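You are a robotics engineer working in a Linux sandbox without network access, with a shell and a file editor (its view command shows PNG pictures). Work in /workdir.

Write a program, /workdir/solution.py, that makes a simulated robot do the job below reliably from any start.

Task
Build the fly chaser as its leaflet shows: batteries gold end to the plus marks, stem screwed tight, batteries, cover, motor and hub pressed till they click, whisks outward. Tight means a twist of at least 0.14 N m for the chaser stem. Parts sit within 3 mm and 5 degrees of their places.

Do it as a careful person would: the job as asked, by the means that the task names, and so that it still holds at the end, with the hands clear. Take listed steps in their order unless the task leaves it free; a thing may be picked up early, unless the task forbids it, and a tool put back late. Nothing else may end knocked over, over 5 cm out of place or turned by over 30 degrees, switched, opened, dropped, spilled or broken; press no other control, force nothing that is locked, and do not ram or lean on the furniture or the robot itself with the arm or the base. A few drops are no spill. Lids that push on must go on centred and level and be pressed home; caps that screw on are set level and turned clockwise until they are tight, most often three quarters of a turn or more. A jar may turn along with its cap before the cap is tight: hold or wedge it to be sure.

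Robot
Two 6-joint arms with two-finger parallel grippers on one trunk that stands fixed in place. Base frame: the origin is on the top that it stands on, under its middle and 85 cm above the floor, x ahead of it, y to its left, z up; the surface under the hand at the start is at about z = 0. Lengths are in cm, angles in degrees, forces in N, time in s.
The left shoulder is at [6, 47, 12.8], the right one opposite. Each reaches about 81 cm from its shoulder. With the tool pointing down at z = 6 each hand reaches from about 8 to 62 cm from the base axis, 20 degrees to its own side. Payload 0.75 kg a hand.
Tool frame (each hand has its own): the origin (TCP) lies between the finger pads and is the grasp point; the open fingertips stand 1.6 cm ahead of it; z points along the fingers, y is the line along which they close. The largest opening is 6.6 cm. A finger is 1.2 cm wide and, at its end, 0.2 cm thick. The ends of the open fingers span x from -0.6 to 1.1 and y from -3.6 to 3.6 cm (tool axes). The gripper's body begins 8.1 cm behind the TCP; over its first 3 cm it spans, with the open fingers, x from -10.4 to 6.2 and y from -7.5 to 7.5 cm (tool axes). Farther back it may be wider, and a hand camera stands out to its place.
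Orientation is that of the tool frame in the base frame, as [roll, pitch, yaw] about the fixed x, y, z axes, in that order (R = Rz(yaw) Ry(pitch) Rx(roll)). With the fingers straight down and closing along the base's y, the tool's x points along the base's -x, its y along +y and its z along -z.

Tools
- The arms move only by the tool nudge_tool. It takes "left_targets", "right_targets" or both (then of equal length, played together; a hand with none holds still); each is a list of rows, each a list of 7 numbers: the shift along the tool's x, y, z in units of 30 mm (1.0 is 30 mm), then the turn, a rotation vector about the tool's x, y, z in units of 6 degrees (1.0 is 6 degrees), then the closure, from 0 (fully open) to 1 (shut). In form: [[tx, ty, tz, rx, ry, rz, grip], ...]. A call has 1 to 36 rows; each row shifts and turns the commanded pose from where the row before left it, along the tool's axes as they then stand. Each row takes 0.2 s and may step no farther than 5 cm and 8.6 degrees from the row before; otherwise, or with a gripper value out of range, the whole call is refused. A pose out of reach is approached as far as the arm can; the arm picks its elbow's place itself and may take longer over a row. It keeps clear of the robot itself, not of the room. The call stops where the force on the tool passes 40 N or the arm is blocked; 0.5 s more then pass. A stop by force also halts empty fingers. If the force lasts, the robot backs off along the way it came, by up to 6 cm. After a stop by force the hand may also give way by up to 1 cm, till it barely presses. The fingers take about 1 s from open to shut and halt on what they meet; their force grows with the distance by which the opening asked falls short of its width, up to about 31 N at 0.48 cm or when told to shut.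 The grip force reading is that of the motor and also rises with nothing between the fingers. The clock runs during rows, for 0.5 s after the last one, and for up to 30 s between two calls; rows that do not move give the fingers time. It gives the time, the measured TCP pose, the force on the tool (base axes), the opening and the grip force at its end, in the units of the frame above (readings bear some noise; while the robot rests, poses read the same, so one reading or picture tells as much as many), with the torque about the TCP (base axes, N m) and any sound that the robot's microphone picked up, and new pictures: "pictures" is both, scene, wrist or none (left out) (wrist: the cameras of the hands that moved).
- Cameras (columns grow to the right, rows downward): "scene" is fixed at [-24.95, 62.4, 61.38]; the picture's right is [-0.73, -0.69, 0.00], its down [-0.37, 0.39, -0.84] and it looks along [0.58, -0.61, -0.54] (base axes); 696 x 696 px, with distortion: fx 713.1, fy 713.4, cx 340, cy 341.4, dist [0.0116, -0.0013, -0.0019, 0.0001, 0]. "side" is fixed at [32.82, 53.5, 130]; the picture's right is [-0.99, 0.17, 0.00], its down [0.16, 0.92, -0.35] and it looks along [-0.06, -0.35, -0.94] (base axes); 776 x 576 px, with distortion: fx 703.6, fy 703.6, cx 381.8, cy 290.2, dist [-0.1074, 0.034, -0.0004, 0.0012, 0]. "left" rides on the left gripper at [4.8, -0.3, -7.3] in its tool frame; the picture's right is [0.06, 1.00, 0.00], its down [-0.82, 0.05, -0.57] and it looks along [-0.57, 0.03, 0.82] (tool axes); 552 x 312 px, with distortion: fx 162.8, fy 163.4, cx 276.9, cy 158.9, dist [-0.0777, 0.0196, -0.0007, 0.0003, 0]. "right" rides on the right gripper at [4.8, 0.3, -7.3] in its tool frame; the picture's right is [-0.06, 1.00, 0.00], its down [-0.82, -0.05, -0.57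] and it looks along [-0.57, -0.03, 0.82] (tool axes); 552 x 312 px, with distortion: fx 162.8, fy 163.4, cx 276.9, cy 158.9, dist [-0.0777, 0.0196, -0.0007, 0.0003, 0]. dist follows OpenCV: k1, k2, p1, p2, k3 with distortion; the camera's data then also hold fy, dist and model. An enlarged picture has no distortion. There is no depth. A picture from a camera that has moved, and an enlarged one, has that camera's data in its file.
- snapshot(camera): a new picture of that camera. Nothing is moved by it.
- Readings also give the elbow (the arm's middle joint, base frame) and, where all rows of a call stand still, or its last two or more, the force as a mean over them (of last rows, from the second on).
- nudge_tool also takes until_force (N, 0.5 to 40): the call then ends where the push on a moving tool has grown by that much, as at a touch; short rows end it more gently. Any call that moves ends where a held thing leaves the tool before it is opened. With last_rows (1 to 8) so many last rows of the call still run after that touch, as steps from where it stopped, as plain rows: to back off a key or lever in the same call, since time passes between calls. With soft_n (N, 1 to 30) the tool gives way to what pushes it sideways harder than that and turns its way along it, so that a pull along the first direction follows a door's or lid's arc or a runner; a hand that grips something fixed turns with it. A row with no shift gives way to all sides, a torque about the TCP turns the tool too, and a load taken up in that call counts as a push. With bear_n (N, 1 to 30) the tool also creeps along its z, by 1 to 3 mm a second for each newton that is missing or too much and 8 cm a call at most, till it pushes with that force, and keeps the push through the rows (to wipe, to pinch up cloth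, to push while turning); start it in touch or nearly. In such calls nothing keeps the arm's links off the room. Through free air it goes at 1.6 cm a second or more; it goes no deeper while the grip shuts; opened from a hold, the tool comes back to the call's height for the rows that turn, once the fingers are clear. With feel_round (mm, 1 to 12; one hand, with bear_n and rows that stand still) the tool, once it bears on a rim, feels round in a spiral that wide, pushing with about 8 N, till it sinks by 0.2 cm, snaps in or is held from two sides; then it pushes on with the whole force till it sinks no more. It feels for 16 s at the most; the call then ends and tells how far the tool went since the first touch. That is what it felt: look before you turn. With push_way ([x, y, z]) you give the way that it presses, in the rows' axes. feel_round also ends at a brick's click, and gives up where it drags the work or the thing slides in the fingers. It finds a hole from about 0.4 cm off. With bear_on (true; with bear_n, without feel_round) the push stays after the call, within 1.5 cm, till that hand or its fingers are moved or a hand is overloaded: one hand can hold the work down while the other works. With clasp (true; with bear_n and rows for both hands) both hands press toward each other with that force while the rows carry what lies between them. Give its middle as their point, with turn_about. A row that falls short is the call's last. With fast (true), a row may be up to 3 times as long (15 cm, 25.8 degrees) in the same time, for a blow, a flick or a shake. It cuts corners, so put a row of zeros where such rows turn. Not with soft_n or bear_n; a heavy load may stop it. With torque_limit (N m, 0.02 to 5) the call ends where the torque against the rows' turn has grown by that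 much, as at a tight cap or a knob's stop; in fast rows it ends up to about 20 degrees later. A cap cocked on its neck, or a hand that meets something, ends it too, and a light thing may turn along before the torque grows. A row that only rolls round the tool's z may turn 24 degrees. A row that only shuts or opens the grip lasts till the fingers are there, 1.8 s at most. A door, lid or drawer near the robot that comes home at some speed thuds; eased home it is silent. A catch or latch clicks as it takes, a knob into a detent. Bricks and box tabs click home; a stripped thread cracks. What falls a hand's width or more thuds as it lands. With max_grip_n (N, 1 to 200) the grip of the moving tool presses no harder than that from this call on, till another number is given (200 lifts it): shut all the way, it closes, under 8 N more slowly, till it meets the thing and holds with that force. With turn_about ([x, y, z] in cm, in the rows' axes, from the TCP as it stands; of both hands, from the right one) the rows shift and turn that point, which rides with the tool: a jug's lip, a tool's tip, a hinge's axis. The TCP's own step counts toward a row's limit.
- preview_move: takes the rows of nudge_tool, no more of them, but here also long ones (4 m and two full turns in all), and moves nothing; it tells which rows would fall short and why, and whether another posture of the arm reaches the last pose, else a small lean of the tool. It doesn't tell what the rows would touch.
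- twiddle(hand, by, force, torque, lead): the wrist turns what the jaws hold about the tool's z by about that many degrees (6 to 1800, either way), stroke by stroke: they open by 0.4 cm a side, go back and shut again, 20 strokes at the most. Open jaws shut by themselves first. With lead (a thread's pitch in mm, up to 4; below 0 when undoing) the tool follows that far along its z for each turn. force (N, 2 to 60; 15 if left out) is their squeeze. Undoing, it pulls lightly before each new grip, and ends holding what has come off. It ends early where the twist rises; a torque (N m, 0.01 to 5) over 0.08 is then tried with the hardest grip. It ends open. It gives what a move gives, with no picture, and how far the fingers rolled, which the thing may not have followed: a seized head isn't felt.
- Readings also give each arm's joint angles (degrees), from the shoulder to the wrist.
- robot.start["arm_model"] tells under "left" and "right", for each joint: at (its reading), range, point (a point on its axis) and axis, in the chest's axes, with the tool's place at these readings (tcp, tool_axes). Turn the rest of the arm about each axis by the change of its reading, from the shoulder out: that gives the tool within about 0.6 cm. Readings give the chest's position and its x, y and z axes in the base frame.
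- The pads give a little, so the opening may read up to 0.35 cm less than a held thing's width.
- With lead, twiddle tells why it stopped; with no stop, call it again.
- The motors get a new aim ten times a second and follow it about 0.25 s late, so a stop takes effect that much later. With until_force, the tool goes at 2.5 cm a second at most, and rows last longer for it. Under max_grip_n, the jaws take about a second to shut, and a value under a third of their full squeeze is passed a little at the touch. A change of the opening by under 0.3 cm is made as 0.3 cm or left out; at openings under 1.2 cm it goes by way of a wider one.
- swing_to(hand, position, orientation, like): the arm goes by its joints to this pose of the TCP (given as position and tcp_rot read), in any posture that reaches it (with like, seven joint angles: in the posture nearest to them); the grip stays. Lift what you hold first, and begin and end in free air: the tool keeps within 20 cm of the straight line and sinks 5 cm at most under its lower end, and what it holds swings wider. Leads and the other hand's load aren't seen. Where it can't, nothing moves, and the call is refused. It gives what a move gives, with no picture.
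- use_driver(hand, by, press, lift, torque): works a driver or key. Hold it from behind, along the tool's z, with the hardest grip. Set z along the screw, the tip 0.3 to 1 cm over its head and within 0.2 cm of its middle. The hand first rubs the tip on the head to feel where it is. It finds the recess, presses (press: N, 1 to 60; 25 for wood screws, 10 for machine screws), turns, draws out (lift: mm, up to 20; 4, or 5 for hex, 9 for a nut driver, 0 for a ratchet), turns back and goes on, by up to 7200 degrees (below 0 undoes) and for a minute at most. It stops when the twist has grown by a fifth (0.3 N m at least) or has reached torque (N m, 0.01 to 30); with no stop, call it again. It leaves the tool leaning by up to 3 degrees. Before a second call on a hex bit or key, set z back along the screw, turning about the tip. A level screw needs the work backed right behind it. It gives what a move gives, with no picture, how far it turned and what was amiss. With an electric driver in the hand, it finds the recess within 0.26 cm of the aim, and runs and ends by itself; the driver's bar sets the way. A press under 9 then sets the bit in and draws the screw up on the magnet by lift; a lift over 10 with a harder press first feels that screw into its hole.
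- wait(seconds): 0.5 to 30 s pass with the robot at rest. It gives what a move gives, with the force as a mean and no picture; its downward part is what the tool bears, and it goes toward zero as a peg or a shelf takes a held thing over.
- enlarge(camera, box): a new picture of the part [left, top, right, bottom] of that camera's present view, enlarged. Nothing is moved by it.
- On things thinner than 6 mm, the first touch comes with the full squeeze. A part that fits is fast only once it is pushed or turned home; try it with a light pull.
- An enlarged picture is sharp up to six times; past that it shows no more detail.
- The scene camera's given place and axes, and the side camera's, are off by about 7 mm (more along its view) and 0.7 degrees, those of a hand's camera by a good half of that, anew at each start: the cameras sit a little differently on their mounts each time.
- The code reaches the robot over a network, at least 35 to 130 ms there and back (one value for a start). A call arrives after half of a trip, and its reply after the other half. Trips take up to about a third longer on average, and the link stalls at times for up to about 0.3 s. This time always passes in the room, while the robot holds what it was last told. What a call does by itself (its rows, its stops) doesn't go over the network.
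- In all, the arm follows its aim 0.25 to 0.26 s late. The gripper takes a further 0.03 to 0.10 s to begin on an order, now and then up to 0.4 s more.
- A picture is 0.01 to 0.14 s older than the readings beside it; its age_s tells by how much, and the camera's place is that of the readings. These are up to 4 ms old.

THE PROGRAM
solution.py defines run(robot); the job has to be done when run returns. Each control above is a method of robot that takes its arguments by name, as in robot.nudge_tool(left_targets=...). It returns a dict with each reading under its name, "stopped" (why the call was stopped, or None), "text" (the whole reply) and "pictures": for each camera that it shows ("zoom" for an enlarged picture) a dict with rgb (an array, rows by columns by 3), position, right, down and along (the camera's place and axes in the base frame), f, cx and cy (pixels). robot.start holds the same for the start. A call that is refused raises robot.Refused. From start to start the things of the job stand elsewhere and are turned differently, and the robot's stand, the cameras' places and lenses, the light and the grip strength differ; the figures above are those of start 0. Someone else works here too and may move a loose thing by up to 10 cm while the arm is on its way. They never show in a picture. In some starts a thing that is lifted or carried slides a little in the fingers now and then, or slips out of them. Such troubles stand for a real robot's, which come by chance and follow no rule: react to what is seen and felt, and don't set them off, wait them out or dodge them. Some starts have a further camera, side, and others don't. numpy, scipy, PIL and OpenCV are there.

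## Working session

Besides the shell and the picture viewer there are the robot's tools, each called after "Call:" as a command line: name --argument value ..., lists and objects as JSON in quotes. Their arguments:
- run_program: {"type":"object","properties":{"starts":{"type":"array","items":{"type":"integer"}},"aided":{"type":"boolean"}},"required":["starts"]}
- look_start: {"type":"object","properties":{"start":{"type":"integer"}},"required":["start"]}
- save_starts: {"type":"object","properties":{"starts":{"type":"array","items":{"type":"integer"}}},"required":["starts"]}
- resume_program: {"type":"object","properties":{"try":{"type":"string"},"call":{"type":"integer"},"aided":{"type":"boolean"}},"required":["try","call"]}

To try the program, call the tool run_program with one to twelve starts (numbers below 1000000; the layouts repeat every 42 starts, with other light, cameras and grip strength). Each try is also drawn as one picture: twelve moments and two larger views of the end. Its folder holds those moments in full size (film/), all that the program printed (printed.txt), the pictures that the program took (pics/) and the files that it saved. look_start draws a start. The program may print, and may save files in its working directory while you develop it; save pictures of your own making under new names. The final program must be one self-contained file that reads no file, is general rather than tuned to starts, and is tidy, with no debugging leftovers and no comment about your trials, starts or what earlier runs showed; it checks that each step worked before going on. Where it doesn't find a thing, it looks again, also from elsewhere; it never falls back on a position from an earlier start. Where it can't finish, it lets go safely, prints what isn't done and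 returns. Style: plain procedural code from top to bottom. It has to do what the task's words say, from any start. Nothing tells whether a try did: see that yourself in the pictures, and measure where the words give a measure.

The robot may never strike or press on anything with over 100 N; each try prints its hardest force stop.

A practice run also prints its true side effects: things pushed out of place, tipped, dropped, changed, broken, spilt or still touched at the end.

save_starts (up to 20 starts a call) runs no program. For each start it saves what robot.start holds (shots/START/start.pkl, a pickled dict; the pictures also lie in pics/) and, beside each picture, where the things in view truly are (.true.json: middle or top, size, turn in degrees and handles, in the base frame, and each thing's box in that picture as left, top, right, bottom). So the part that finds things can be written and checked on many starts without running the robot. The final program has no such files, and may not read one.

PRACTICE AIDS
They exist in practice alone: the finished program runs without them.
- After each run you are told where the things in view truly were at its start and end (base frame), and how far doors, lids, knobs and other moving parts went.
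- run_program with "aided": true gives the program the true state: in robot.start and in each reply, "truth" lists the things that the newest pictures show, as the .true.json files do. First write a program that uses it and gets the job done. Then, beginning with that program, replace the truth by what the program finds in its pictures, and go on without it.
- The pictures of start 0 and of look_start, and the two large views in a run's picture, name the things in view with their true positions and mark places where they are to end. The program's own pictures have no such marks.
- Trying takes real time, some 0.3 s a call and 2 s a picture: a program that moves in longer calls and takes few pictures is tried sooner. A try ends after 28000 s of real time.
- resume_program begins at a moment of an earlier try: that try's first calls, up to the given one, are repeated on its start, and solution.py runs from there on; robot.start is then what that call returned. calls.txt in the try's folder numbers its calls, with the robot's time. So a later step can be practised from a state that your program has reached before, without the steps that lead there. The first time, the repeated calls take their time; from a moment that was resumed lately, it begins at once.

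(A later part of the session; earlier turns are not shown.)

Call:
run_program --starts '[30,32,33,34,36,37,38,39]' --aided true

```text
start 30: the program ran to its end; ended at 1056 s after 994 calls; force stops 0; side effects: none; picture: runs/065_start30/film.png
truly, at the start (base frame, cm): fly chaser base middle [20.7, 4.7, 2.8], turned -45.0 degrees; pink fly whisk middle [44.1, 30.0, 0.8], turned 96.0 degrees; pink fly whisk middle [38.7, 36.6, 1.0], turned 95.0 degrees; chaser battery middle [21.6, 30.6, 1.5], turned -114.0 degrees; chaser battery middle [30.9, 29.0, 1.5], turned 89.0 degrees; battery cover middle [19.7, -24.3, 2.5], turned 88.0 degrees; chaser stem middle [37.7, -9.0, 7.5], turned 90.0 degrees; motor head middle [46.7, -10.8, 1.7], turned 16.0 degrees; red rotor hub middle [32.3, -9.7, 1.6], turned 26.0 degrees; small parts board middle [32.2, 6.0, 1.6], turned -90.0 degrees; fly chaser leaflet middle [58.0, -4.5, 13.3], turned -90.0 degrees; cookie can lid middle [26.5, 43.5, 0.2], turned 90.0 degrees; label printer print button middle [51.0, 44.5, 7.8], slid to -0.0 (shut 0.0, open 0.2); market dial scale pan middle [64.3, 27.4, 20.3], slid to -0.0 (shut 0.0, open 1.6); empty cookie can middle [27.0, 54.0, 5.0], turned 90.0 degrees; market dial scale middle [63.9, 27.4, 8.5], turned -93.0 degrees
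truly, at the end (base frame, cm): fly chaser base middle [20.5, 5.0, 2.8], turned -44.0 degrees; pink fly whisk middle [26.0, -5.7, 22.0], turned -63.0 degrees; pink fly whisk middle [18.2, 9.7, 20.9], turned 117.0 degrees; chaser battery middle [17.1, 5.9, 3.7], turned -44.0 degrees; chaser battery middle [19.3, 8.2, 3.8], turned -45.0 degrees; battery cover middle [18.2, 7.1, 4.6], turned -44.0 degrees; chaser stem middle [23.2, 1.8, 10.2], turned -83.0 degrees; motor head middle [22.4, 1.9, 18.4], turned -127.0 degrees; red rotor hub middle [22.2, 2.0, 20.8], turned -63.0 degrees; cookie can lid middle [26.5, 43.5, 0.2], turned 90.0 degrees; order card middle [28.0, -32.0, 0.0], turned -90.0 degrees; empty cookie can middle [27.0, 54.0, 5.0], turned 90.0 degrees; wafer rolls bag middle [31.9, -48.9, 1.3]; cookie can lid middle [27.0, 65.0, 10.2], turned 90.0 degrees; impulse bag sealer press arm middle [55.0, -41.4, 13.2], turned to -24.0 degrees (shut -24.0, open 0.0); label printer print button middle [51.0, 44.5, 7.8], slid to -0.0 (shut 0.0, open 0.2)
truly, parts that move: label printer print button slides from 0 (shut) to 2 (open) mm: -0 at the start, -0 to -0 on the way, -0 at the end; market dial scale pan slides from 0 (shut) to 16 (open) mm: -0 at the start, -0 to -0 on the way, -0 at the end; impulse bag sealer press arm turns from -24 (shut) to 0 (open) degrees: -24 at the start, -24 to -24 on the way, -24 at the end; label printer roll cover turns from 0 (shut) to 100 (open) degrees: -0 at the start, -0 to -0 on the way, -0 at the end; impulse bag sealer film dial turns from 0 (shut) to 90 (open) degrees: 0 at the start, 0 to 0 on the way, 0 at the end; can seamer lifting lever turns from 0 (shut) to 50 (open) degrees: 0 at the start, 0 to 0 on the way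, 0 at the end
battery: right hand out of reach, approached as far as the arm can

start 32: the program ran to its end; ended at 1125 s after 1046 calls; force stops 1, the hardest at 41 N; side effects: none; picture: runs/065_start32/film.png
truly, at the start (base frame, cm): fly chaser base middle [33.3, -0.6, 2.9], turned 89.0 degrees; pink fly whisk middle [32.2, 17.3, 2.4], turned -90.0 degrees; pink fly whisk middle [39.8, 18.2, 2.3], turned -100.0 degrees; chaser battery middle [18.4, 28.3, 0.7], turned -106.0 degrees; chaser battery middle [21.2, 20.5, 1.5], turned 127.0 degrees; battery cover middle [24.5, -19.0, 2.8], turned 1.0 degrees; chaser stem middle [37.7, -19.0, 7.5], turned 90.0 degrees; motor head middle [41.4, -2.8, 2.4], turned -176.0 degrees; red rotor hub middle [28.8, -32.8, 1.6], turned 26.0 degrees; small parts board middle [32.2, -4.0, 1.6], turned -90.0 degrees; fly chaser leaflet middle [56.2, -14.8, 13.3], turned -87.0 degrees; market dial scale pan middle [62.7, 19.0, 20.3], slid to 0.0 (shut 0.0, open 1.6); cookie can lid middle [26.5, 33.5, 0.2], turned 90.0 degrees; label printer print button middle [51.0, 34.5, 7.8], slid to -0.0 (shut 0.0, open 0.2); market dial scale middle [62.4, 18.9, 8.5], turned -85.0 degrees; empty cookie can middle [27.0, 44.0, 5.0], turned 90.0 degrees
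truly, at the end (base frame, cm): fly chaser base middle [33.2, -0.4, 2.9], turned 91.0 degrees; pink fly whisk middle [33.0, 12.9, 21.4], turned 91.0 degrees; pink fly whisk middle [33.3, -4.4, 21.5], turned -89.0 degrees; chaser battery middle [31.7, -3.4, 4.1], turned 91.0 degrees; chaser battery middle [34.9, -3.4, 4.1], turned 91.0 degrees; battery cover middle [33.3, -3.4, 5.0], turned -89.0 degrees; chaser stem middle [33.2, 4.2, 10.1], turned -175.0 degrees; motor head middle [33.2, 4.2, 18.3], turned -81.0 degrees; red rotor hub middle [33.2, 4.2, 20.7], turned -89.0 degrees; cookie can lid middle [27.0, 55.0, 10.2], turned 90.0 degrees; empty cookie can middle [27.0, 44.0, 5.0], turned 90.0 degrees; cookie can lid middle [26.5, 33.5, 0.2], turned 90.0 degrees; order card middle [28.0, -42.0, 0.0], turned -90.0 degrees; cashew cookie middle [27.0, 55.0, 4.3], turned 90.0 degrees; full cookie can middle [27.0, 55.0, 5.0], turned 90.0 degrees; cashew cookie middle [27.0, 55.0, 3.4], turned 90.0 degrees
truly, parts that move: market dial scale pan slides from 0 (shut) to 16 (open) mm: 0 at the start, 0 to 0 on the way, 0 at the end; label printer print button slides from 0 (shut) to 2 (open) mm: -0 at the start, -0 to -0 on the way, -0 at the end; can seamer lifting lever turns from 0 (shut) to 50 (open) degrees: 0 at the start, 0 to 0 on the way, 0 at the end; label printer roll cover turns from 0 (shut) to 100 (open) degrees: -0 at the start, -0 to -0 on the way, -0 at the end; impulse bag sealer press arm turns from -24 (shut) to 0 (open) degrees: -24 at the start, -24 to -24 on the way, -24 at the end

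start 33: the program ran to its end; ended at 1264 s after 1127 calls; force stops 0; side effects: none; picture: runs/065_start33/film.png
truly, at the start (base frame, cm): fly chaser base middle [33.8, 11.5, 2.9], turned -171.0 degrees; pink fly whisk middle [32.4, 27.5, 2.4], turned -89.0 degrees; pink fly whisk middle [19.9, 26.3, 0.8], turned -99.0 degrees; chaser battery middle [50.8, 20.2, 0.7], turned -101.0 degrees; chaser battery middle [28.1, 33.3, 1.5], turned -93.0 degrees; battery cover middle [31.9, -9.2, 2.8], turned -95.0 degrees; chaser stem middle [38.5, -8.7, 7.5], turned 91.0 degrees; motor head middle [39.6, -21.6, 2.4], turned -142.0 degrees; red rotor hub middle [30.0, -19.3, 1.6], turned -115.0 degrees; small parts board middle [32.8, 6.2, 1.6], turned -89.0 degrees; market dial scale pan middle [59.9, 29.8, 20.3], slid to 0.0 (shut 0.0, open 1.6); label printer print button middle [51.0, 44.5, 7.8], slid to -0.0 (shut 0.0, open 0.2); cookie can lid middle [26.5, 43.5, 0.2], turned 90.0 degrees; market dial scale middle [59.5, 29.8, 8.5], turned -86.0 degrees; fly chaser leaflet middle [58.8, -5.0, 13.3], turned -87.0 degrees; label printer roll cover middle [58.3, 47.0, 10.4], turned to -0.0 degrees (shut 0.0, open 100.0)
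truly, at the end (base frame, cm): fly chaser base middle [33.7, 11.6, 2.9], turned -171.0 degrees; pink fly whisk middle [28.3, 2.3, 21.4], turned -96.0 degrees; pink fly whisk middle [30.1, 19.5, 21.3], turned 84.0 degrees; chaser battery middle [36.4, 13.6, 4.1], turned -171.0 degrees; chaser battery middle [36.9, 10.5, 4.1], turned -171.0 degrees; battery cover middle [36.7, 12.0, 5.0], turned 9.0 degrees; chaser stem middle [29.2, 10.9, 10.1], turned 28.0 degrees; motor head middle [29.2, 10.9, 18.3], turned -133.0 degrees; red rotor hub middle [29.2, 10.9, 20.7], turned 84.0 degrees; cookie can lid middle [26.5, 43.5, 0.2], turned 90.0 degrees; order card middle [28.0, -32.0, 0.0], turned -90.0 degrees; empty cookie can middle [27.0, 54.0, 5.0], turned 90.0 degrees; wafer rolls bag middle [31.9, -48.9, 1.3]; cookie can lid middle [27.0, 65.0, 10.2], turned 90.0 degrees; impulse bag sealer press arm middle [55.0, -41.4, 13.2], turned to -24.0 degrees (shut -24.0, open 0.0); label printer print button middle [51.0, 44.5, 7.8], slid to -0.0 (shut 0.0, open 0.2)
truly, parts that move: market dial scale pan slides from 0 (shut) to 16 (open) mm: 0 at the start, 0 to 0 on the way, 0 at the end; label printer print button slides from 0 (shut) to 2 (open) mm: -0 at the start, -0 to -0 on the way, -0 at the end; label printer roll cover turns from 0 (shut) to 100 (open) degrees: -0 at the start, -0 to -0 on the way, -0 at the end; impulse bag sealer press arm turns from -24 (shut) to 0 (open) degrees: -24 at the start, -24 to -24 on the way, -24 at the end; impulse bag sealer film dial turns from 0 (shut) to 90 (open) degrees: 0 at the start, 0 to 0 on the way, 0 at the end
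cover: the cover is not where it was seen
cover: the cover is not where it should be
cover: the fingers do not get at the cover

start 34: the program ran to its end; ended at 1165 s after 1069 calls; force stops 0; side effects: none; picture: runs/065_start34/film.png
truly, at the start (base frame, cm): fly chaser base middle [16.3, -1.0, 2.7], turned -172.0 degrees; pink fly whisk middle [30.0, 36.1, 0.8], turned 71.0 degrees; pink fly whisk middle [36.7, 21.7, 1.2], turned -87.0 degrees; chaser battery middle [22.1, 39.0, 0.7], turned -166.0 degrees; chaser battery middle [21.4, 27.9, 1.5], turned -154.0 degrees; battery cover middle [29.1, -18.1, 2.8], turned 41.0 degrees; chaser stem middle [32.7, -9.0, 7.5], turned 90.0 degrees; motor head middle [37.2, -16.8, 2.4], turned 172.0 degrees; red rotor hub middle [14.6, -17.2, 1.3], turned 54.0 degrees; market dial scale pan middle [50.8, 28.0, 20.3], slid to 0.0 (shut 0.0, open 1.6); market dial scale middle [50.4, 27.9, 8.5], turned -79.0 degrees; fly chaser leaflet middle [53.0, -4.5, 13.3], turned -90.0 degrees; label printer print button middle [46.0, 44.5, 7.8], slid to -0.0 (shut 0.0, open 0.2); small parts board middle [27.2, 6.0, 1.6], turned -90.0 degrees; label printer roll cover middle [53.3, 47.0, 10.4], turned to -0.0 degrees (shut 0.0, open 100.0); order card middle [23.0, -32.0, 0.0], turned -90.0 degrees
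truly, at the end (base frame, cm): fly chaser base middle [16.2, -0.8, 2.7], turned -174.0 degrees; pink fly whisk middle [9.5, 7.2, 21.1], turned 101.0 degrees; pink fly whisk middle [12.7, -9.9, 21.0], turned -79.0 degrees; chaser battery middle [19.3, -2.1, 4.1], turned -174.0 degrees; chaser battery middle [18.9, 1.1, 4.0], turned -174.0 degrees; battery cover middle [19.1, -0.5, 4.9], turned 7.0 degrees; chaser stem middle [11.3, -1.3, 9.7], turned -65.0 degrees; motor head middle [11.1, -1.3, 17.9], turned 8.0 degrees; red rotor hub middle [11.1, -1.4, 20.4], turned -79.0 degrees; market dial scale pan middle [50.8, 28.0, 20.3], slid to 0.0 (shut 0.0, open 1.6); cookie can lid middle [21.4, 43.8, 0.2], turned 89.0 degrees; order card middle [23.0, -32.0, 0.0], turned -90.0 degrees; impulse bag sealer press arm middle [50.0, -41.4, 13.2], turned to -24.0 degrees (shut -24.0, open 0.0); wafer rolls bag middle [27.0, -48.9, 1.3]; empty cookie can middle [22.0, 54.0, 5.0], turned 90.0 degrees; label printer print button middle [46.0, 44.5, 7.8], slid to -0.0 (shut 0.0, open 0.2)
truly, parts that move: market dial scale pan slides from 0 (shut) to 16 (open) mm: 0 at the start, 0 to 0 on the way, 0 at the end; label printer print button slides from 0 (shut) to 2 (open) mm: -0 at the start, -0 to -0 on the way, -0 at the end; label printer roll cover turns from 0 (shut) to 100 (open) degrees: -0 at the start, -0 to -0 on the way, -0 at the end; impulse bag sealer press arm turns from -24 (shut) to 0 (open) degrees: -24 at the start, -24 to -24 on the way, -24 at the end; impulse bag sealer film dial turns from 0 (shut) to 90 (open) degrees: 0 at the start, 0 to 0 on the way, 0 at the end
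battery: the battery is not where it was seen
battery: the battery is not where it should be

start 36: the program ran to its end; ended at 1145 s after 1080 calls; force stops 1, the hardest at 40 N; side effects: none; picture: runs/065_start36/film.png
truly, at the start (base frame, cm): fly chaser base middle [30.8, 7.9, 2.9], turned -80.0 degrees; pink fly whisk middle [32.1, 26.8, 2.4], turned -89.0 degrees; pink fly whisk middle [39.1, 19.2, 1.5], turned -91.0 degrees; chaser battery middle [29.5, 36.3, 1.5], turned 179.0 degrees; chaser battery middle [26.6, 22.7, 1.5], turned -96.0 degrees; battery cover middle [20.6, -25.4, 2.5], turned 3.0 degrees; chaser stem middle [38.0, -9.4, 7.5], turned 91.0 degrees; motor head middle [38.8, -4.0, 2.5], turned 165.0 degrees; red rotor hub middle [32.6, -24.8, 1.6], turned -9.0 degrees; small parts board middle [32.3, 5.5, 1.6], turned -89.0 degrees; fly chaser leaflet middle [58.5, -4.4, 13.3], turned -94.0 degrees; order card middle [28.5, -32.6, 0.0], turned -89.0 degrees; market dial scale pan middle [61.3, 27.9, 20.3], slid to 0.0 (shut 0.0, open 1.6); market dial scale middle [60.9, 27.9, 8.5], turned -92.0 degrees; cookie can lid middle [26.5, 43.5, 0.2], turned 90.0 degrees; impulse bag sealer press arm middle [55.0, -41.4, 13.2], turned to -24.0 degrees (shut -24.0, open 0.0)
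truly, at the end (base frame, cm): fly chaser base middle [30.5, 8.0, 2.9], turned -81.0 degrees; pink fly whisk middle [32.2, 12.0, 21.4], turned 84.0 degrees; pink fly whisk middle [30.3, -5.2, 21.4], turned -96.0 degrees; chaser battery middle [31.7, 11.2, 4.2], turned -81.0 degrees; chaser battery middle [28.5, 10.7, 4.1], turned -81.0 degrees; battery cover middle [30.1, 10.9, 5.0], turned -82.0 degrees; chaser stem middle [31.2, 3.4, 10.1], turned 147.0 degrees; motor head middle [31.2, 3.4, 18.3], turned -162.0 degrees; red rotor hub middle [31.2, 3.4, 20.7], turned -96.0 degrees; cookie can lid middle [26.5, 43.5, 0.2], turned 90.0 degrees; order card middle [28.5, -32.6, 0.0], turned -89.0 degrees; empty cookie can middle [27.0, 54.0, 5.0], turned 90.0 degrees; wafer rolls bag middle [31.9, -48.9, 1.3]; cookie can lid middle [27.0, 65.0, 10.2], turned 90.0 degrees; impulse bag sealer press arm middle [55.0, -41.4, 13.2], turned to -24.0 degrees (shut -24.0, open 0.0); label printer print button middle [51.0, 44.5, 7.8], slid to -0.0 (shut 0.0, open 0.2)
truly, parts that move: market dial scale pan slides from 0 (shut) to 16 (open) mm: 0 at the start, 0 to 0 on the way, 0 at the end; impulse bag sealer press arm turns from -24 (shut) to 0 (open) degrees: -24 at the start, -24 to -24 on the way, -24 at the end; label printer print button slides from 0 (shut) to 2 (open) mm: -0 at the start, -0 to -0 on the way, -0 at the end; label printer roll cover turns from 0 (shut) to 100 (open) degrees: -0 at the start, -0 to -0 on the way, -0 at the end; impulse bag sealer film dial turns from 0 (shut) to 90 (open) degrees: 0 at the start, 0 to 0 on the way, 0 at the end
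cover: the cover is not where it should be

start 37: the program ran to its end; ended at 1130 s after 995 calls; force stops 0; side effects: none; picture: runs/065_start37/film.png
truly, at the start (base frame, cm): fly chaser base middle [25.2, 15.4, 2.9], turned 58.0 degrees; pink fly whisk middle [19.6, 44.6, 0.5], turned 68.0 degrees; pink fly whisk middle [41.6, 47.4, 0.4], turned -5.0 degrees; chaser battery middle [27.2, 44.2, 1.5], turned -86.0 degrees; chaser battery middle [33.0, 37.8, 1.5], turned 39.0 degrees; battery cover middle [26.2, 0.5, 2.8], turned -90.0 degrees; chaser stem middle [37.7, 1.0, 7.5], turned 90.0 degrees; motor head middle [41.2, 7.4, 2.4], turned -96.0 degrees; red rotor hub middle [28.2, -12.2, 1.6], turned -87.0 degrees; impulse bag sealer film dial middle [49.9, -49.5, 5.6], turned to 0.0 degrees (shut 0.0, open 90.0); wafer rolls bag middle [31.9, -38.9, 1.3]; impulse bag sealer press arm middle [55.0, -31.4, 13.2], turned to -24.0 degrees (shut -24.0, open 0.0); impulse bag sealer middle [50.0, -35.0, 4.3], turned -90.0 degrees; ribbon reel middle [47.0, -65.0, 1.1], turned 90.0 degrees; small parts board middle [32.2, 16.0, 1.6], turned -90.0 degrees; order card middle [28.0, -22.0, 0.0], turned -90.0 degrees
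truly, at the end (base frame, cm): fly chaser base middle [25.3, 15.6, 2.9], turned 60.0 degrees; pink fly whisk middle [33.6, 26.0, 21.3], turned 47.0 degrees; pink fly whisk middle [21.7, 13.3, 21.6], turned -133.0 degrees; chaser battery middle [22.4, 13.8, 4.1], turned 60.0 degrees; chaser battery middle [25.2, 12.2, 4.1], turned 60.0 degrees; battery cover middle [23.8, 13.0, 5.0], turned 61.0 degrees; chaser stem middle [27.7, 19.6, 10.1], turned -62.0 degrees; motor head middle [27.7, 19.6, 18.3], turned 39.0 degrees; red rotor hub middle [27.7, 19.6, 20.7], turned -133.0 degrees; wafer rolls bag middle [31.9, -38.9, 1.3]; cookie can lid middle [26.5, 53.5, 0.2], turned 90.0 degrees; order card middle [28.0, -22.0, 0.0], turned -90.0 degrees; impulse bag sealer press arm middle [55.0, -31.4, 13.2], turned to -24.0 degrees (shut -24.0, open 0.0); small parts board middle [32.2, 16.1, 1.6], turned -90.0 degrees; market dial scale pan middle [60.1, 39.6, 20.3], slid to 0.0 (shut 0.0, open 1.6); empty cookie can middle [27.0, 64.0, 5.0], turned 90.0 degrees
truly, parts that move: impulse bag sealer film dial turns from 0 (shut) to 90 (open) degrees: 0 at the start, 0 to 0 on the way, 0 at the end; impulse bag sealer press arm turns from -24 (shut) to 0 (open) degrees: -24 at the start, -24 to -24 on the way, -24 at the end; market dial scale pan slides from 0 (shut) to 16 (open) mm: 0 at the start, 0 to 0 on the way, 0 at the end; label printer print button slides from 0 (shut) to 2 (open) mm: -0 at the start, -0 to -0 on the way, -0 at the end; label printer roll cover turns from 0 (shut) to 100 (open) degrees: -0 at the start, -0 to -0 on the way, -0 at the end
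cover: the fingers do not get at the cover

start 38: the program ran to its end; ended at 1146 s after 1082 calls; force stops 0; side effects: none; picture: runs/065_start38/film.png
truly, at the start (base frame, cm): fly chaser base middle [20.6, 6.8, 2.8], turned 134.0 degrees; pink fly whisk middle [32.7, 29.0, 1.5], turned -105.0 degrees; pink fly whisk middle [41.2, 24.3, 2.3], turned -95.0 degrees; chaser battery middle [21.1, 29.0, 1.5], turned -69.0 degrees; chaser battery middle [50.2, 16.9, 0.7], turned 122.0 degrees; battery cover middle [29.0, -15.3, 2.8], turned -91.0 degrees; chaser stem middle [37.7, -14.0, 7.5], turned 90.0 degrees; motor head middle [42.8, -6.0, 2.5], turned 40.0 degrees; red rotor hub middle [26.2, -27.8, 1.6], turned -21.0 degrees; small parts board middle [32.2, 1.0, 1.6], turned -90.0 degrees; fly chaser leaflet middle [58.4, -9.3, 13.3], turned -89.0 degrees; market dial scale pan middle [61.1, 25.2, 20.3], slid to 0.0 (shut 0.0, open 1.6); cookie can lid middle [26.5, 38.5, 0.2], turned 90.0 degrees; market dial scale middle [60.7, 25.2, 8.5], turned -94.0 degrees; label printer print button middle [51.0, 39.5, 7.8], slid to -0.0 (shut 0.0, open 0.2); order card middle [28.0, -37.0, 0.0], turned -90.0 degrees
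truly, at the end (base frame, cm): fly chaser base middle [20.2, 7.1, 2.8], turned 133.0 degrees; pink fly whisk middle [11.3, 18.3, 20.3], turned 118.0 degrees; pink fly whisk middle [19.5, 3.0, 21.4], turned -62.0 degrees; chaser battery middle [23.3, 6.0, 4.2], turned 133.0 degrees; chaser battery middle [21.0, 3.8, 4.1], turned 133.0 degrees; battery cover middle [22.1, 4.9, 5.0], turned -47.0 degrees; chaser stem middle [16.4, 10.5, 9.6], turned 33.0 degrees; motor head middle [15.7, 10.6, 17.7], turned -101.0 degrees; red rotor hub middle [15.5, 10.7, 20.2], turned -62.0 degrees; empty cookie can middle [27.0, 49.0, 5.0], turned 90.0 degrees; cookie can lid middle [27.0, 60.0, 10.2], turned 90.0 degrees; cookie can lid middle [26.5, 38.5, 0.2], turned 90.0 degrees; order card middle [28.0, -37.0, 0.0], turned -90.0 degrees; cashew cookie middle [27.0, 60.0, 4.3], turned 90.0 degrees; wafer rolls bag middle [32.0, -53.9, 1.3]; full cookie can middle [27.0, 60.0, 5.0], turned 90.0 degrees
truly, parts that move: market dial scale pan slides from 0 (shut) to 16 (open) mm: 0 at the start, 0 to 0 on the way, 0 at the end; label printer print button slides from 0 (shut) to 2 (open) mm: -0 at the start, -0 to -0 on the way, -0 at the end; label printer roll cover turns from 0 (shut) to 100 (open) degrees: -0 at the start, -0 to -0 on the way, -0 at the end; impulse bag sealer press arm turns from -24 (shut) to 0 (open) degrees: -24 at the start, -24 to -24 on the way, -24 at the end; impulse bag sealer film dial turns from 0 (shut) to 90 (open) degrees: 0 at the start, 0 to 0 on the way, 0 at the end
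cover: the cover slipped out of the fingers

start 39: the program ran to its end; ended at 1019 s after 964 calls; force stops 0; side effects: none; picture: runs/065_start39/film.png
truly, at the start (base frame, cm): fly chaser base middle [28.8, 6.6, 2.9], turned -5.0 degrees; pink fly whisk middle [33.3, 32.3, 0.9], turned 80.0 degrees; pink fly whisk middle [44.4, 24.9, 1.4], turned -75.0 degrees; chaser battery middle [21.2, 26.2, 1.5], turned -150.0 degrees; chaser battery middle [29.2, 17.0, 1.5], turned -70.0 degrees; battery cover middle [24.3, -13.5, 2.8], turned -26.0 degrees; chaser stem middle [37.7, -14.0, 7.5], turned 90.0 degrees; motor head middle [45.0, -26.7, 2.2], turned -54.0 degrees; red rotor hub middle [31.5, -22.0, 1.6], turned -148.0 degrees; small parts board middle [32.2, 1.0, 1.6], turned -90.0 degrees; fly chaser leaflet middle [58.8, -8.7, 13.3], turned -90.0 degrees; market dial scale pan middle [60.6, 24.6, 20.3], slid to 0.0 (shut 0.0, open 1.6); cookie can lid middle [26.5, 38.5, 0.2], turned 90.0 degrees; order card middle [28.0, -37.0, 0.0], turned -90.0 degrees; label printer print button middle [51.0, 39.5, 7.8], slid to -0.0 (shut 0.0, open 0.2); market dial scale middle [60.2, 24.6, 8.5], turned -87.0 degrees
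truly, at the end (base frame, cm): fly chaser base middle [28.8, 6.7, 2.9], turned -4.0 degrees; pink fly whisk middle [32.6, -2.3, 21.5], turned -95.0 degrees; pink fly whisk middle [34.2, 15.0, 21.3], turned 85.0 degrees; chaser battery middle [25.9, 8.5, 4.1], turned -4.0 degrees; chaser battery middle [25.7, 5.3, 4.1], turned -4.0 degrees; battery cover middle [25.8, 6.9, 5.0], turned -4.0 degrees; chaser stem middle [33.4, 6.3, 10.1], turned 48.0 degrees; motor head middle [33.4, 6.3, 18.3], turned -118.0 degrees; red rotor hub middle [33.4, 6.4, 20.7], turned 85.0 degrees; empty cookie can middle [27.0, 49.0, 5.0], turned 90.0 degrees; cookie can lid middle [27.0, 60.0, 10.2], turned 90.0 degrees; cookie can lid middle [26.5, 38.5, 0.2], turned 90.0 degrees; order card middle [28.0, -37.0, 0.0], turned -90.0 degrees; wafer rolls bag middle [32.0, -53.9, 1.3]; cashew cookie middle [27.0, 60.0, 4.3], turned 90.0 degrees; full cookie can middle [27.0, 60.0, 5.0], turned 90.0 degrees
truly, parts that move: market dial scale pan slides from 0 (shut) to 16 (open) mm: 0 at the start, 0 to 0 on the way, 0 at the end; label printer print button slides from 0 (shut) to 2 (open) mm: -0 at the start, -0 to -0 on the way, -0 at the end; label printer roll cover turns from 0 (shut) to 100 (open) degrees: -0 at the start, -0 to -0 on the way, -0 at the end; impulse bag sealer press arm turns from -24 (shut) to 0 (open) degrees: -24 at the start, -24 to -24 on the way, -24 at the end; impulse bag sealer film dial turns from 0 (shut) to 90 (open) degrees: 0 at the start, 0 to 0 on the way, 0 at the end
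```

```bash
cd /workdir; ls; ls runs | tail -20; cat dev/sum.sh; bash dev/sum.sh 065
```

```text
dev
pics
runs
shots
solution.py
src
start0
060_start6
061_start20
061_start21
061_start22
061_start23
061_start25
061_start26
061_start27
061_start29
062_start14
063_start21
064_start21
065_start30
065_start32
065_start33
065_start34
065_start36
065_start37
065_start38
065_start39
#!/bin/bash
cd /workdir/runs
for d in $1*; do echo "== $d"; grep 'TROUBLE\|END\|HOME' $d/log.txt | cut -c1-330 | sed 's/HOME \([a-z]*\).*/\1/; s/TROUBLE/!/' | tr '\n' ';'; echo; done
== 065_start30
150 ! right hand out of reach, approached as far as the arm can;211 battery;294 battery;397 cover;553 stem;671 motor;823 hub;903 whisk;989 whisk;993 END base[20.5, 5.0, 2.8]/-44/5 cover[18.2, 7.1, 4.6]/-44/5 stem[23.2, 1.8, 10.2]/-83/5 motor[22.4, 1.9, 18.4]/-127/6 hub[22.2, 2.0, 20.8]/-63/6 whisk[26.0, -5.7, 22.0]/-63/5 whisk[18.2, 9.7, 20.9]/117/8;
== 065_start32
181 battery;303 battery;405 cover;616 stem;733 motor;850 hub;961 whisk;1041 whisk;1046 END base[33.2, -0.4, 2.9]/91/0 cover[33.3, -3.4, 5.0]/-89/0 stem[33.2, 4.2, 10.1]/-175/0 motor[33.2, 4.2, 18.3]/-81/0 hub[33.2, 4.2, 20.7]/-89/0 whisk[33.0, 12.9, 21.4]/91/3 whisk[33.3, -4.4, 21.5]/-89/3;
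== 065_start33
206 battery;288 battery;305 ! the cover is not where it was seen;325 ! the cover is not where it should be;409 ! the fingers do not get at the cover;539 cover;698 stem;850 motor;969 hub;1043 whisk;1122 whisk;1126 END base[33.7, 11.6, 2.9]/-171/0 cover[36.7, 12.0, 5.0]/9/0 stem[29.2, 10.9, 10.1]/28/0 motor[29.2, 10.9, 18.3]/-133/1 hub[29.2, 10.9, 20.7]/84/1 whisk[28.3, 2.3, 21.4]/-96/3 whisk[30.1, 19.5, 21.3]/84/3;
== 065_start34
116 ! the battery is not where it was seen;135 ! the battery is not where it should be;302 battery;384 battery;476 cover;639 stem;798 motor;908 hub;983 whisk;1064 whisk;1069 END base[16.2, -0.8, 2.7]/-174/2 cover[19.1, -0.5, 4.9]/7/2 stem[11.3, -1.3, 9.7]/-65/2 motor[11.1, -1.3, 17.9]/8/0 hub[11.1, -1.4, 20.4]/-79/0 whisk[9.5, 7.2, 21.1]/101/2 whisk[12.7, -9.9, 21.0]/-79/3;
== 065_start36
219 battery;298 battery;307 ! the cover is not where it should be;476 cover;680 stem;811 motor;916 hub;993 whisk;1075 whisk;1080 END base[30.5, 8.0, 2.9]/-81/0 cover[30.1, 10.9, 5.0]/-82/0 stem[31.2, 3.4, 10.1]/147/0 motor[31.2, 3.4, 18.3]/-162/0 hub[31.2, 3.4, 20.7]/-96/0 whisk[32.2, 12.0, 21.4]/84/3 whisk[30.3, -5.2, 21.4]/-96/3;
== 065_start37
175 battery;247 battery;276 ! the fingers do not get at the cover;382 cover;562 stem;708 motor;828 hub;915 whisk;991 whisk;995 END base[25.3, 15.6, 2.9]/60/0 cover[23.8, 13.0, 5.0]/61/0 stem[27.7, 19.6, 10.1]/-62/0 motor[27.7, 19.6, 18.3]/39/1 hub[27.7, 19.6, 20.7]/-133/1 whisk[33.6, 26.0, 21.3]/47/4 whisk[21.7, 13.3, 21.6]/-133/2;
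== 065_start38
175 battery;356 battery;384 ! the cover slipped out of the fingers;541 cover;705 stem;818 motor;923 hub;1000 whisk;1077 whisk;1082 END base[20.2, 7.1, 2.8]/133/5 cover[22.1, 4.9, 5.0]/-47/5 stem[16.4, 10.5, 9.6]/33/5 motor[15.7, 10.6, 17.7]/-101/5 hub[15.5, 10.7, 20.2]/-62/5 whisk[11.3, 18.3, 20.3]/118/8 whisk[19.5, 3.0, 21.4]/-62/4;
== 065_start39
182 battery;259 battery;349 cover;517 stem;639 motor;766 hub;881 whisk;958 whisk;963 END base[28.8, 6.7, 2.9]/-4/0 cover[25.8, 6.9, 5.0]/-4/0 stem[33.4, 6.3, 10.1]/48/0 motor[33.4, 6.3, 18.3]/-118/1 hub[33.4, 6.4, 20.7]/85/1 whisk[32.6, -2.3, 21.5]/-95/2 whisk[34.2, 15.0, 21.3]/85/4;
```

```bash
cd /workdir; wc -l src/*.py dev/*.py; cat src/k_job.py
```

```text
    80 src/a_math.py
   141 src/b_shapes.py
   264 src/c_fit.py
   122 src/d_arm.py
   310 src/e_move.py
   173 src/f_look.py
   166 src/g_find.py
   108 src/h_room.py
   259 src/i_grasp.py
   263 src/j_hold.py
   200 src/j_seat.py
   241 src/k_job.py
    12 dev/aim.py
    14 dev/at.py
    13 dev/att.py
    13 dev/build.py
  2297 dev/built.py
    15 dev/c1.py
    15 dev/c2.py
    19 dev/c3.py
    15 dev/c4.py
    21 dev/cal1.py
    30 dev/cal2.py
    27 dev/cal3.py
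    17 dev/crop.py
    13 dev/fr1.py
     2 dev/full.py
     6 dev/g1.py
    41 dev/g2.py
    11 dev/holder.py
     5 dev/jr.py
    18 dev/jumps.py
    99 dev/k0.py
   177 dev/lib.py
     3 dev/lp.py
     6 dev/lp2.py
     7 dev/m.py
    33 dev/m_base.py
    55 dev/m_finger.py
    62 dev/m_parts.py
    47 dev/m_room.py
    35 dev/m_whisk.py
    15 dev/marg.py
    17 dev/mont.py
     2 dev/off.py
     7 dev/p1.py
    14 dev/pl.py
     5 dev/r1.py
     8 dev/replay.py
    18 dev/sag.py
    81 dev/shapes_p.py
     8 dev/show.py
    27 dev/stiff.py
     3 dev/sub.py
     8 dev/t.py
    23 dev/t1.py
    20 dev/tab.py
    22 dev/tab2.py
     7 dev/tru.py
     4 dev/tw.py
     9 dev/v.py
    17 dev/why.py
    24 dev/world.py
    51 dev/x_motor.py
  5845 total


# ---------------------------------------------------------------------------
# The job
# ---------------------------------------------------------------------------

STEPS = [(name, seat) for name, joint in JOINTS.items() for seat in joint['seats']]
CLICKING = ('battery', 'cover', 'motor', 'hub')
MOST_TROUBLES = 14


def find_missing(views, any_way):
    """Adds the parts that are not known yet; places where a part was sought in vain come last.  Returns whether all are known."""
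    for name in ('whisk', 'whisk', 'battery', 'battery', 'motor', 'hub', 'cover', 'stem'):
        if len(named(name)) < len(JOINTS[name]['seats']):
            found = list(islice(candidates(views, name, any_way), 1 + len(state['empty'])))
            found.sort(key=lambda body: sum(norm(middle_of(body) - place) < 1.5 for place in state['empty']))
            state['things'] += found[:1]
    note('found', *[f"{b['name']}{middle_of(b).round()}{b.get('match', 0):.2f}" for b in state['things'] if b['name'] in JOINTS and not b.get('fixed')])  # debug
    return sum(body['name'] in JOINTS for body in state['things']) == len(STEPS)


def take_stock():
    """Calibrates the arms and finds the things on the table, keeping high above what is not known yet."""
    unknown = [zone((x, 90), 90, (0, z), name='unknown') for x, z in ((0, 15), (44, 24), (50, 28))]
    state['things'] = [make_body('table', np.eye(4)), make_body('trunk', np.eye(4))] + unknown
    for hand in HANDS:
        find_mount(hand)
    views = []
    for attempt in range(4):
        state['doubt'] = attempt
        try:
            if views:
                views += survey()
            else:
                views = calibrate(survey())
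                state['things'] += furnish(views)
            if find_missing(views, attempt > 0):
                break
        except Trouble as trouble:
            print(f'survey: {trouble}')
            back_out()
    if not views:
        raise Trouble('the table was not made out')
    state['things'] = things_but(*unknown)


def find_chaser():
    """Finds the chaser afresh from a safe distance, as it may have been moved."""
    base, known = named('base')[0], state['things']
    solids = [(paint, apply(inv(base['T']) @ piece['T'], corners)) for piece in chaser() for paint, corners in piece['shape']['solids']]
    whole, hand, views = dict(name='base', shape=make_shape(solids), T=base['T']), free_hand(base['T'][:3, 3]), []
    try:
        state['things'] = things_but(*chaser()) + [dict(whole, leeway=4)]
        park(OTHER[hand])
        grip(hand, FULL_OPENING)
        for _ in range(2):
            views.append(look_at(hand, skin_of(whole), [], views, (26, 34), (40, 80), 9))
        state['things'] = state['things'][:-1]
        match = best_fit(views, whole, [slid_pose(views, whole, 11, range(-48, 49, 8))], ((0.6, 0.6, 0.25), (0.7, 0.7, 3)), 14)
    finally:
        state['things'] = known
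    note('chaser', match, gap(base['T'], whole['T']))  # debug
    if match > 0.4:
        put(base, whole['T'])


def look_again():
    """Surveys the table for the parts that are missing; after several looks in vain, for all loose ones."""
    known = state['things']
    try:
        state['things'] = known + [zone((0, 90), 90, (0, 15), name='unknown')]
        views = survey()
    finally:
        state['things'] = known
    if state['doubt'] % 4 == 3:
        state['things'] = things_but(*[body for body in known if body['name'] in JOINTS and not body.get('fixed')
                                       and refine(best_views(views, skin_of(body), 4), dict(body), 8, (0.3, 3), body) < 0.35])
    find_missing(views, True)


def back_out():
    """Takes the hands, the empty ones first, away from whatever they have met or are near."""
    for hand in sorted(HANDS, key=lambda hand: state[hand]['held'] is not None):
        arm = state[hand]
        with suppress(Trouble):
            way_back = arm['came_from']
            relax(hand)
            if arm['held'] is not None and state['clicks']:
                arm['held']['trust'], arm['held'] = 2, None
            if arm['held'] is None and arm['closure'] == 1:
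                grip(hand, opening(hand) + 1)
            if way_back is not None and strides(hand, posture(hand), way_back, 3) > 1:
                swing(hand, way_back)
        with suppress(Trouble):
            if room_at(hand, posture(hand), obstacles(hand)) < 2:
                withdraw(hand, -tool(hand)[:3, 2] if arm['held'] is None else Z)


def carry_on(hand, target, seats):
    """Takes a held part a step on: into its seat, to the other hand, or to a place where it can be taken better."""
    body, plan = state[hand]['held'], dict(NONE, way='relay')
    measure_held(hand)
    for way, about in WAYS.items():
        if about['cost'] + 8 < plan['cost']:
            step = way_on(hold_of(hand), body, list(target['T'] @ seats), way)
            plan = cheapest([plan, dict(step, way=way, cost=step['cost'] + about['cost'])])
    note('carry', hand, plan['way'], plan['cost'])  # debug
    if plan['way'] == 'direct':
        set_in(hand, target, seats)
    elif plan['way'] == 'relay':
        lay_down(hand, plan.get('place'))
    else:
        hand_over(hand, plan)


def work_on(part, target, seats):
    """Looks at a part that lies or sits somewhere, and takes it or makes it fast.  Returns whether it is home.

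    A part that was put in its seat has some trust: it takes two looks to believe that it is not there."""
    name, tries, shows = part['name'], part.get('tries', 0), inspect(part, target)
    aside, above, turned = misfit(part, target, seats[0])
    fast = part.get('tight') if name == 'stem' else state['clicks'] or tries > 3
    entered = shows and aside < (1.2 if fast else 0.45) and above < JOINTS[name]['entry'] - 0.15 and turned < (30 if name == 'whisk' else 12)
    part['trust'] = 2 if entered else max(part.get('trust', 0) - 1, 0)
    part['lost'] = not shows and not part['trust']
    if part['lost'] or part['trust'] == 1:
        raise Trouble(f'the {name} is not where it should be')
    if not entered:
        pick_up(part, list(target['T'] @ seats))
        return False
    part['T'] = nearest_alike(part, target['T'] @ seats[0])
    if (fast or name == 'whisk') and above < 0.2 + 0.05 * tries and turned < (2.5 if name in ('motor', 'hub') else 4) + 0.6 * tries:
        if target['name'] == 'base':
            part['T'] = target['T'] @ seats[0]
        return True
    part['tries'] = tries
    if name == 'stem':
        screw_tight(part)
        find_chaser()
    else:
        press_home(part, target, seats[0])
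    part['tries'] += 1
    return False


def next_part(name, place):
    """The loose part of a kind that is in its seat or else nearest to it, unless it gives trouble; if there is none, it is sought."""
    if all(body.get('fixed') for body in named(name)):
        look_again()
    loose = [body for body in named(name) if not body.get('fixed')]
    if not loose:
        raise Trouble(f'the {name} is not in sight')
    return min(loose, key=lambda body: (not body.get('trust'), body.get('troubles', 0) // 3, norm(middle_of(body) - place[:3, 3])))


def recover(place):
    """Gets the hands clear after trouble and finds again what may have moved; now and then it lays a held part down.

    A part that slipped out right over its place may have dropped into it."""
    for body in [body for body in state['things'] if body.pop('slipped', False)]:
        if norm((body['T'] - place)[:3, 3]) < 4.5:
            body.update(trust=2, T=pose(body['T'][:3, :3], place[:3, 3] + 0.3 * Z))
        else:
            body['lost'] = True
    lost = [body for body in state['things'] if body.get('lost')]
    state.update(things=things_but(*lost), empty=state['empty'] + [middle_of(body) for body in lost])
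    back_out()
    with suppress(NoWay):
        find_chaser()
        if holder() is not None and state['doubt'] % 3 == 0:
            lay_down(holder())
    if lost:
        look_again()


def mount(name, seat):
    """Gets a part home in a seat; after trouble it backs out, looks again and tries other ways."""
    target, part, troubled = named(JOINTS[name]['on'])[0], {}, False
    seats = np.array(hub_seats(target) if name == 'hub' else [seat])
    state.update(doubt=0, clicks=0, empty=[], tried=[])
    for _ in range(40):
        try:
            if troubled:
                recover(target['T'] @ seat)
                troubled = False
            if holder() is not None:
                carry_on(holder(), target, seats)
            else:
                part = next_part(name, target['T'] @ seat)
                part.update(fixed=work_on(part, target, seats), seat=seats[0])
                if part['fixed']:
                    note('HOME', name, truth(name)); save_state(name + '_home')  # debug
                    return
            save_state(name)  # debug
        except Trouble as trouble:
            print(f'{name}: {trouble}')
            note('TROUBLE', trouble)  # debug
            troubled, state['doubt'], part['troubles'] = True, state['doubt'] + 1, part.get('troubles', 0) + 1
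            part['lost'] = part.get('lost') or part['troubles'] % 4 == 0 and not part.get('trust') and holder() is None
            if state['doubt'] > MOST_TROUBLES:
                break
    raise Trouble(f'the {name} is not home')


def press_popped():
    """If fewer parts are latched than should be, presses those that can be got at, the last one first, till the missing click comes."""
    fitted_parts = [part for part in chaser() if part['name'] in CLICKING]
    for part in sorted(fitted_parts, key=lambda part: -part['T'][2, 3]):
        target, part['tries'], state['clicks'] = named(JOINTS[part['name']]['on'])[0], 0, 0
        try:
            if state['latched'] < len(fitted_parts) and inspect(part, target):
                press_home(part, target, part['seat'])
        except Trouble as trouble:
            print(f"{part['name']}: {trouble}")
            back_out()
    if state['latched'] < len(fitted_parts):
        print('A part was pressed hard, but its click was not heard.')
    state['latched'] = len(fitted_parts)


def run(robot):
    begin(robot)
    left_to_do = [name for name, _ in STEPS]
    try:
        take_stock()
        save_state('stock')  # debug
        for name, seat in STEPS:
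            mount(name, seat)
            press_popped()
            left_to_do.pop(0)
    except Trouble as trouble:
        print(f"Giving up: {trouble}. Not fitted: {', '.join(left_to_do)}.")
    back_out()
    with suppress(Trouble):
        if holder() is not None:
            lay_down(holder())
    for hand in HANDS:
        with suppress(Trouble):
            park(hand)
    verdict()  # debug
```

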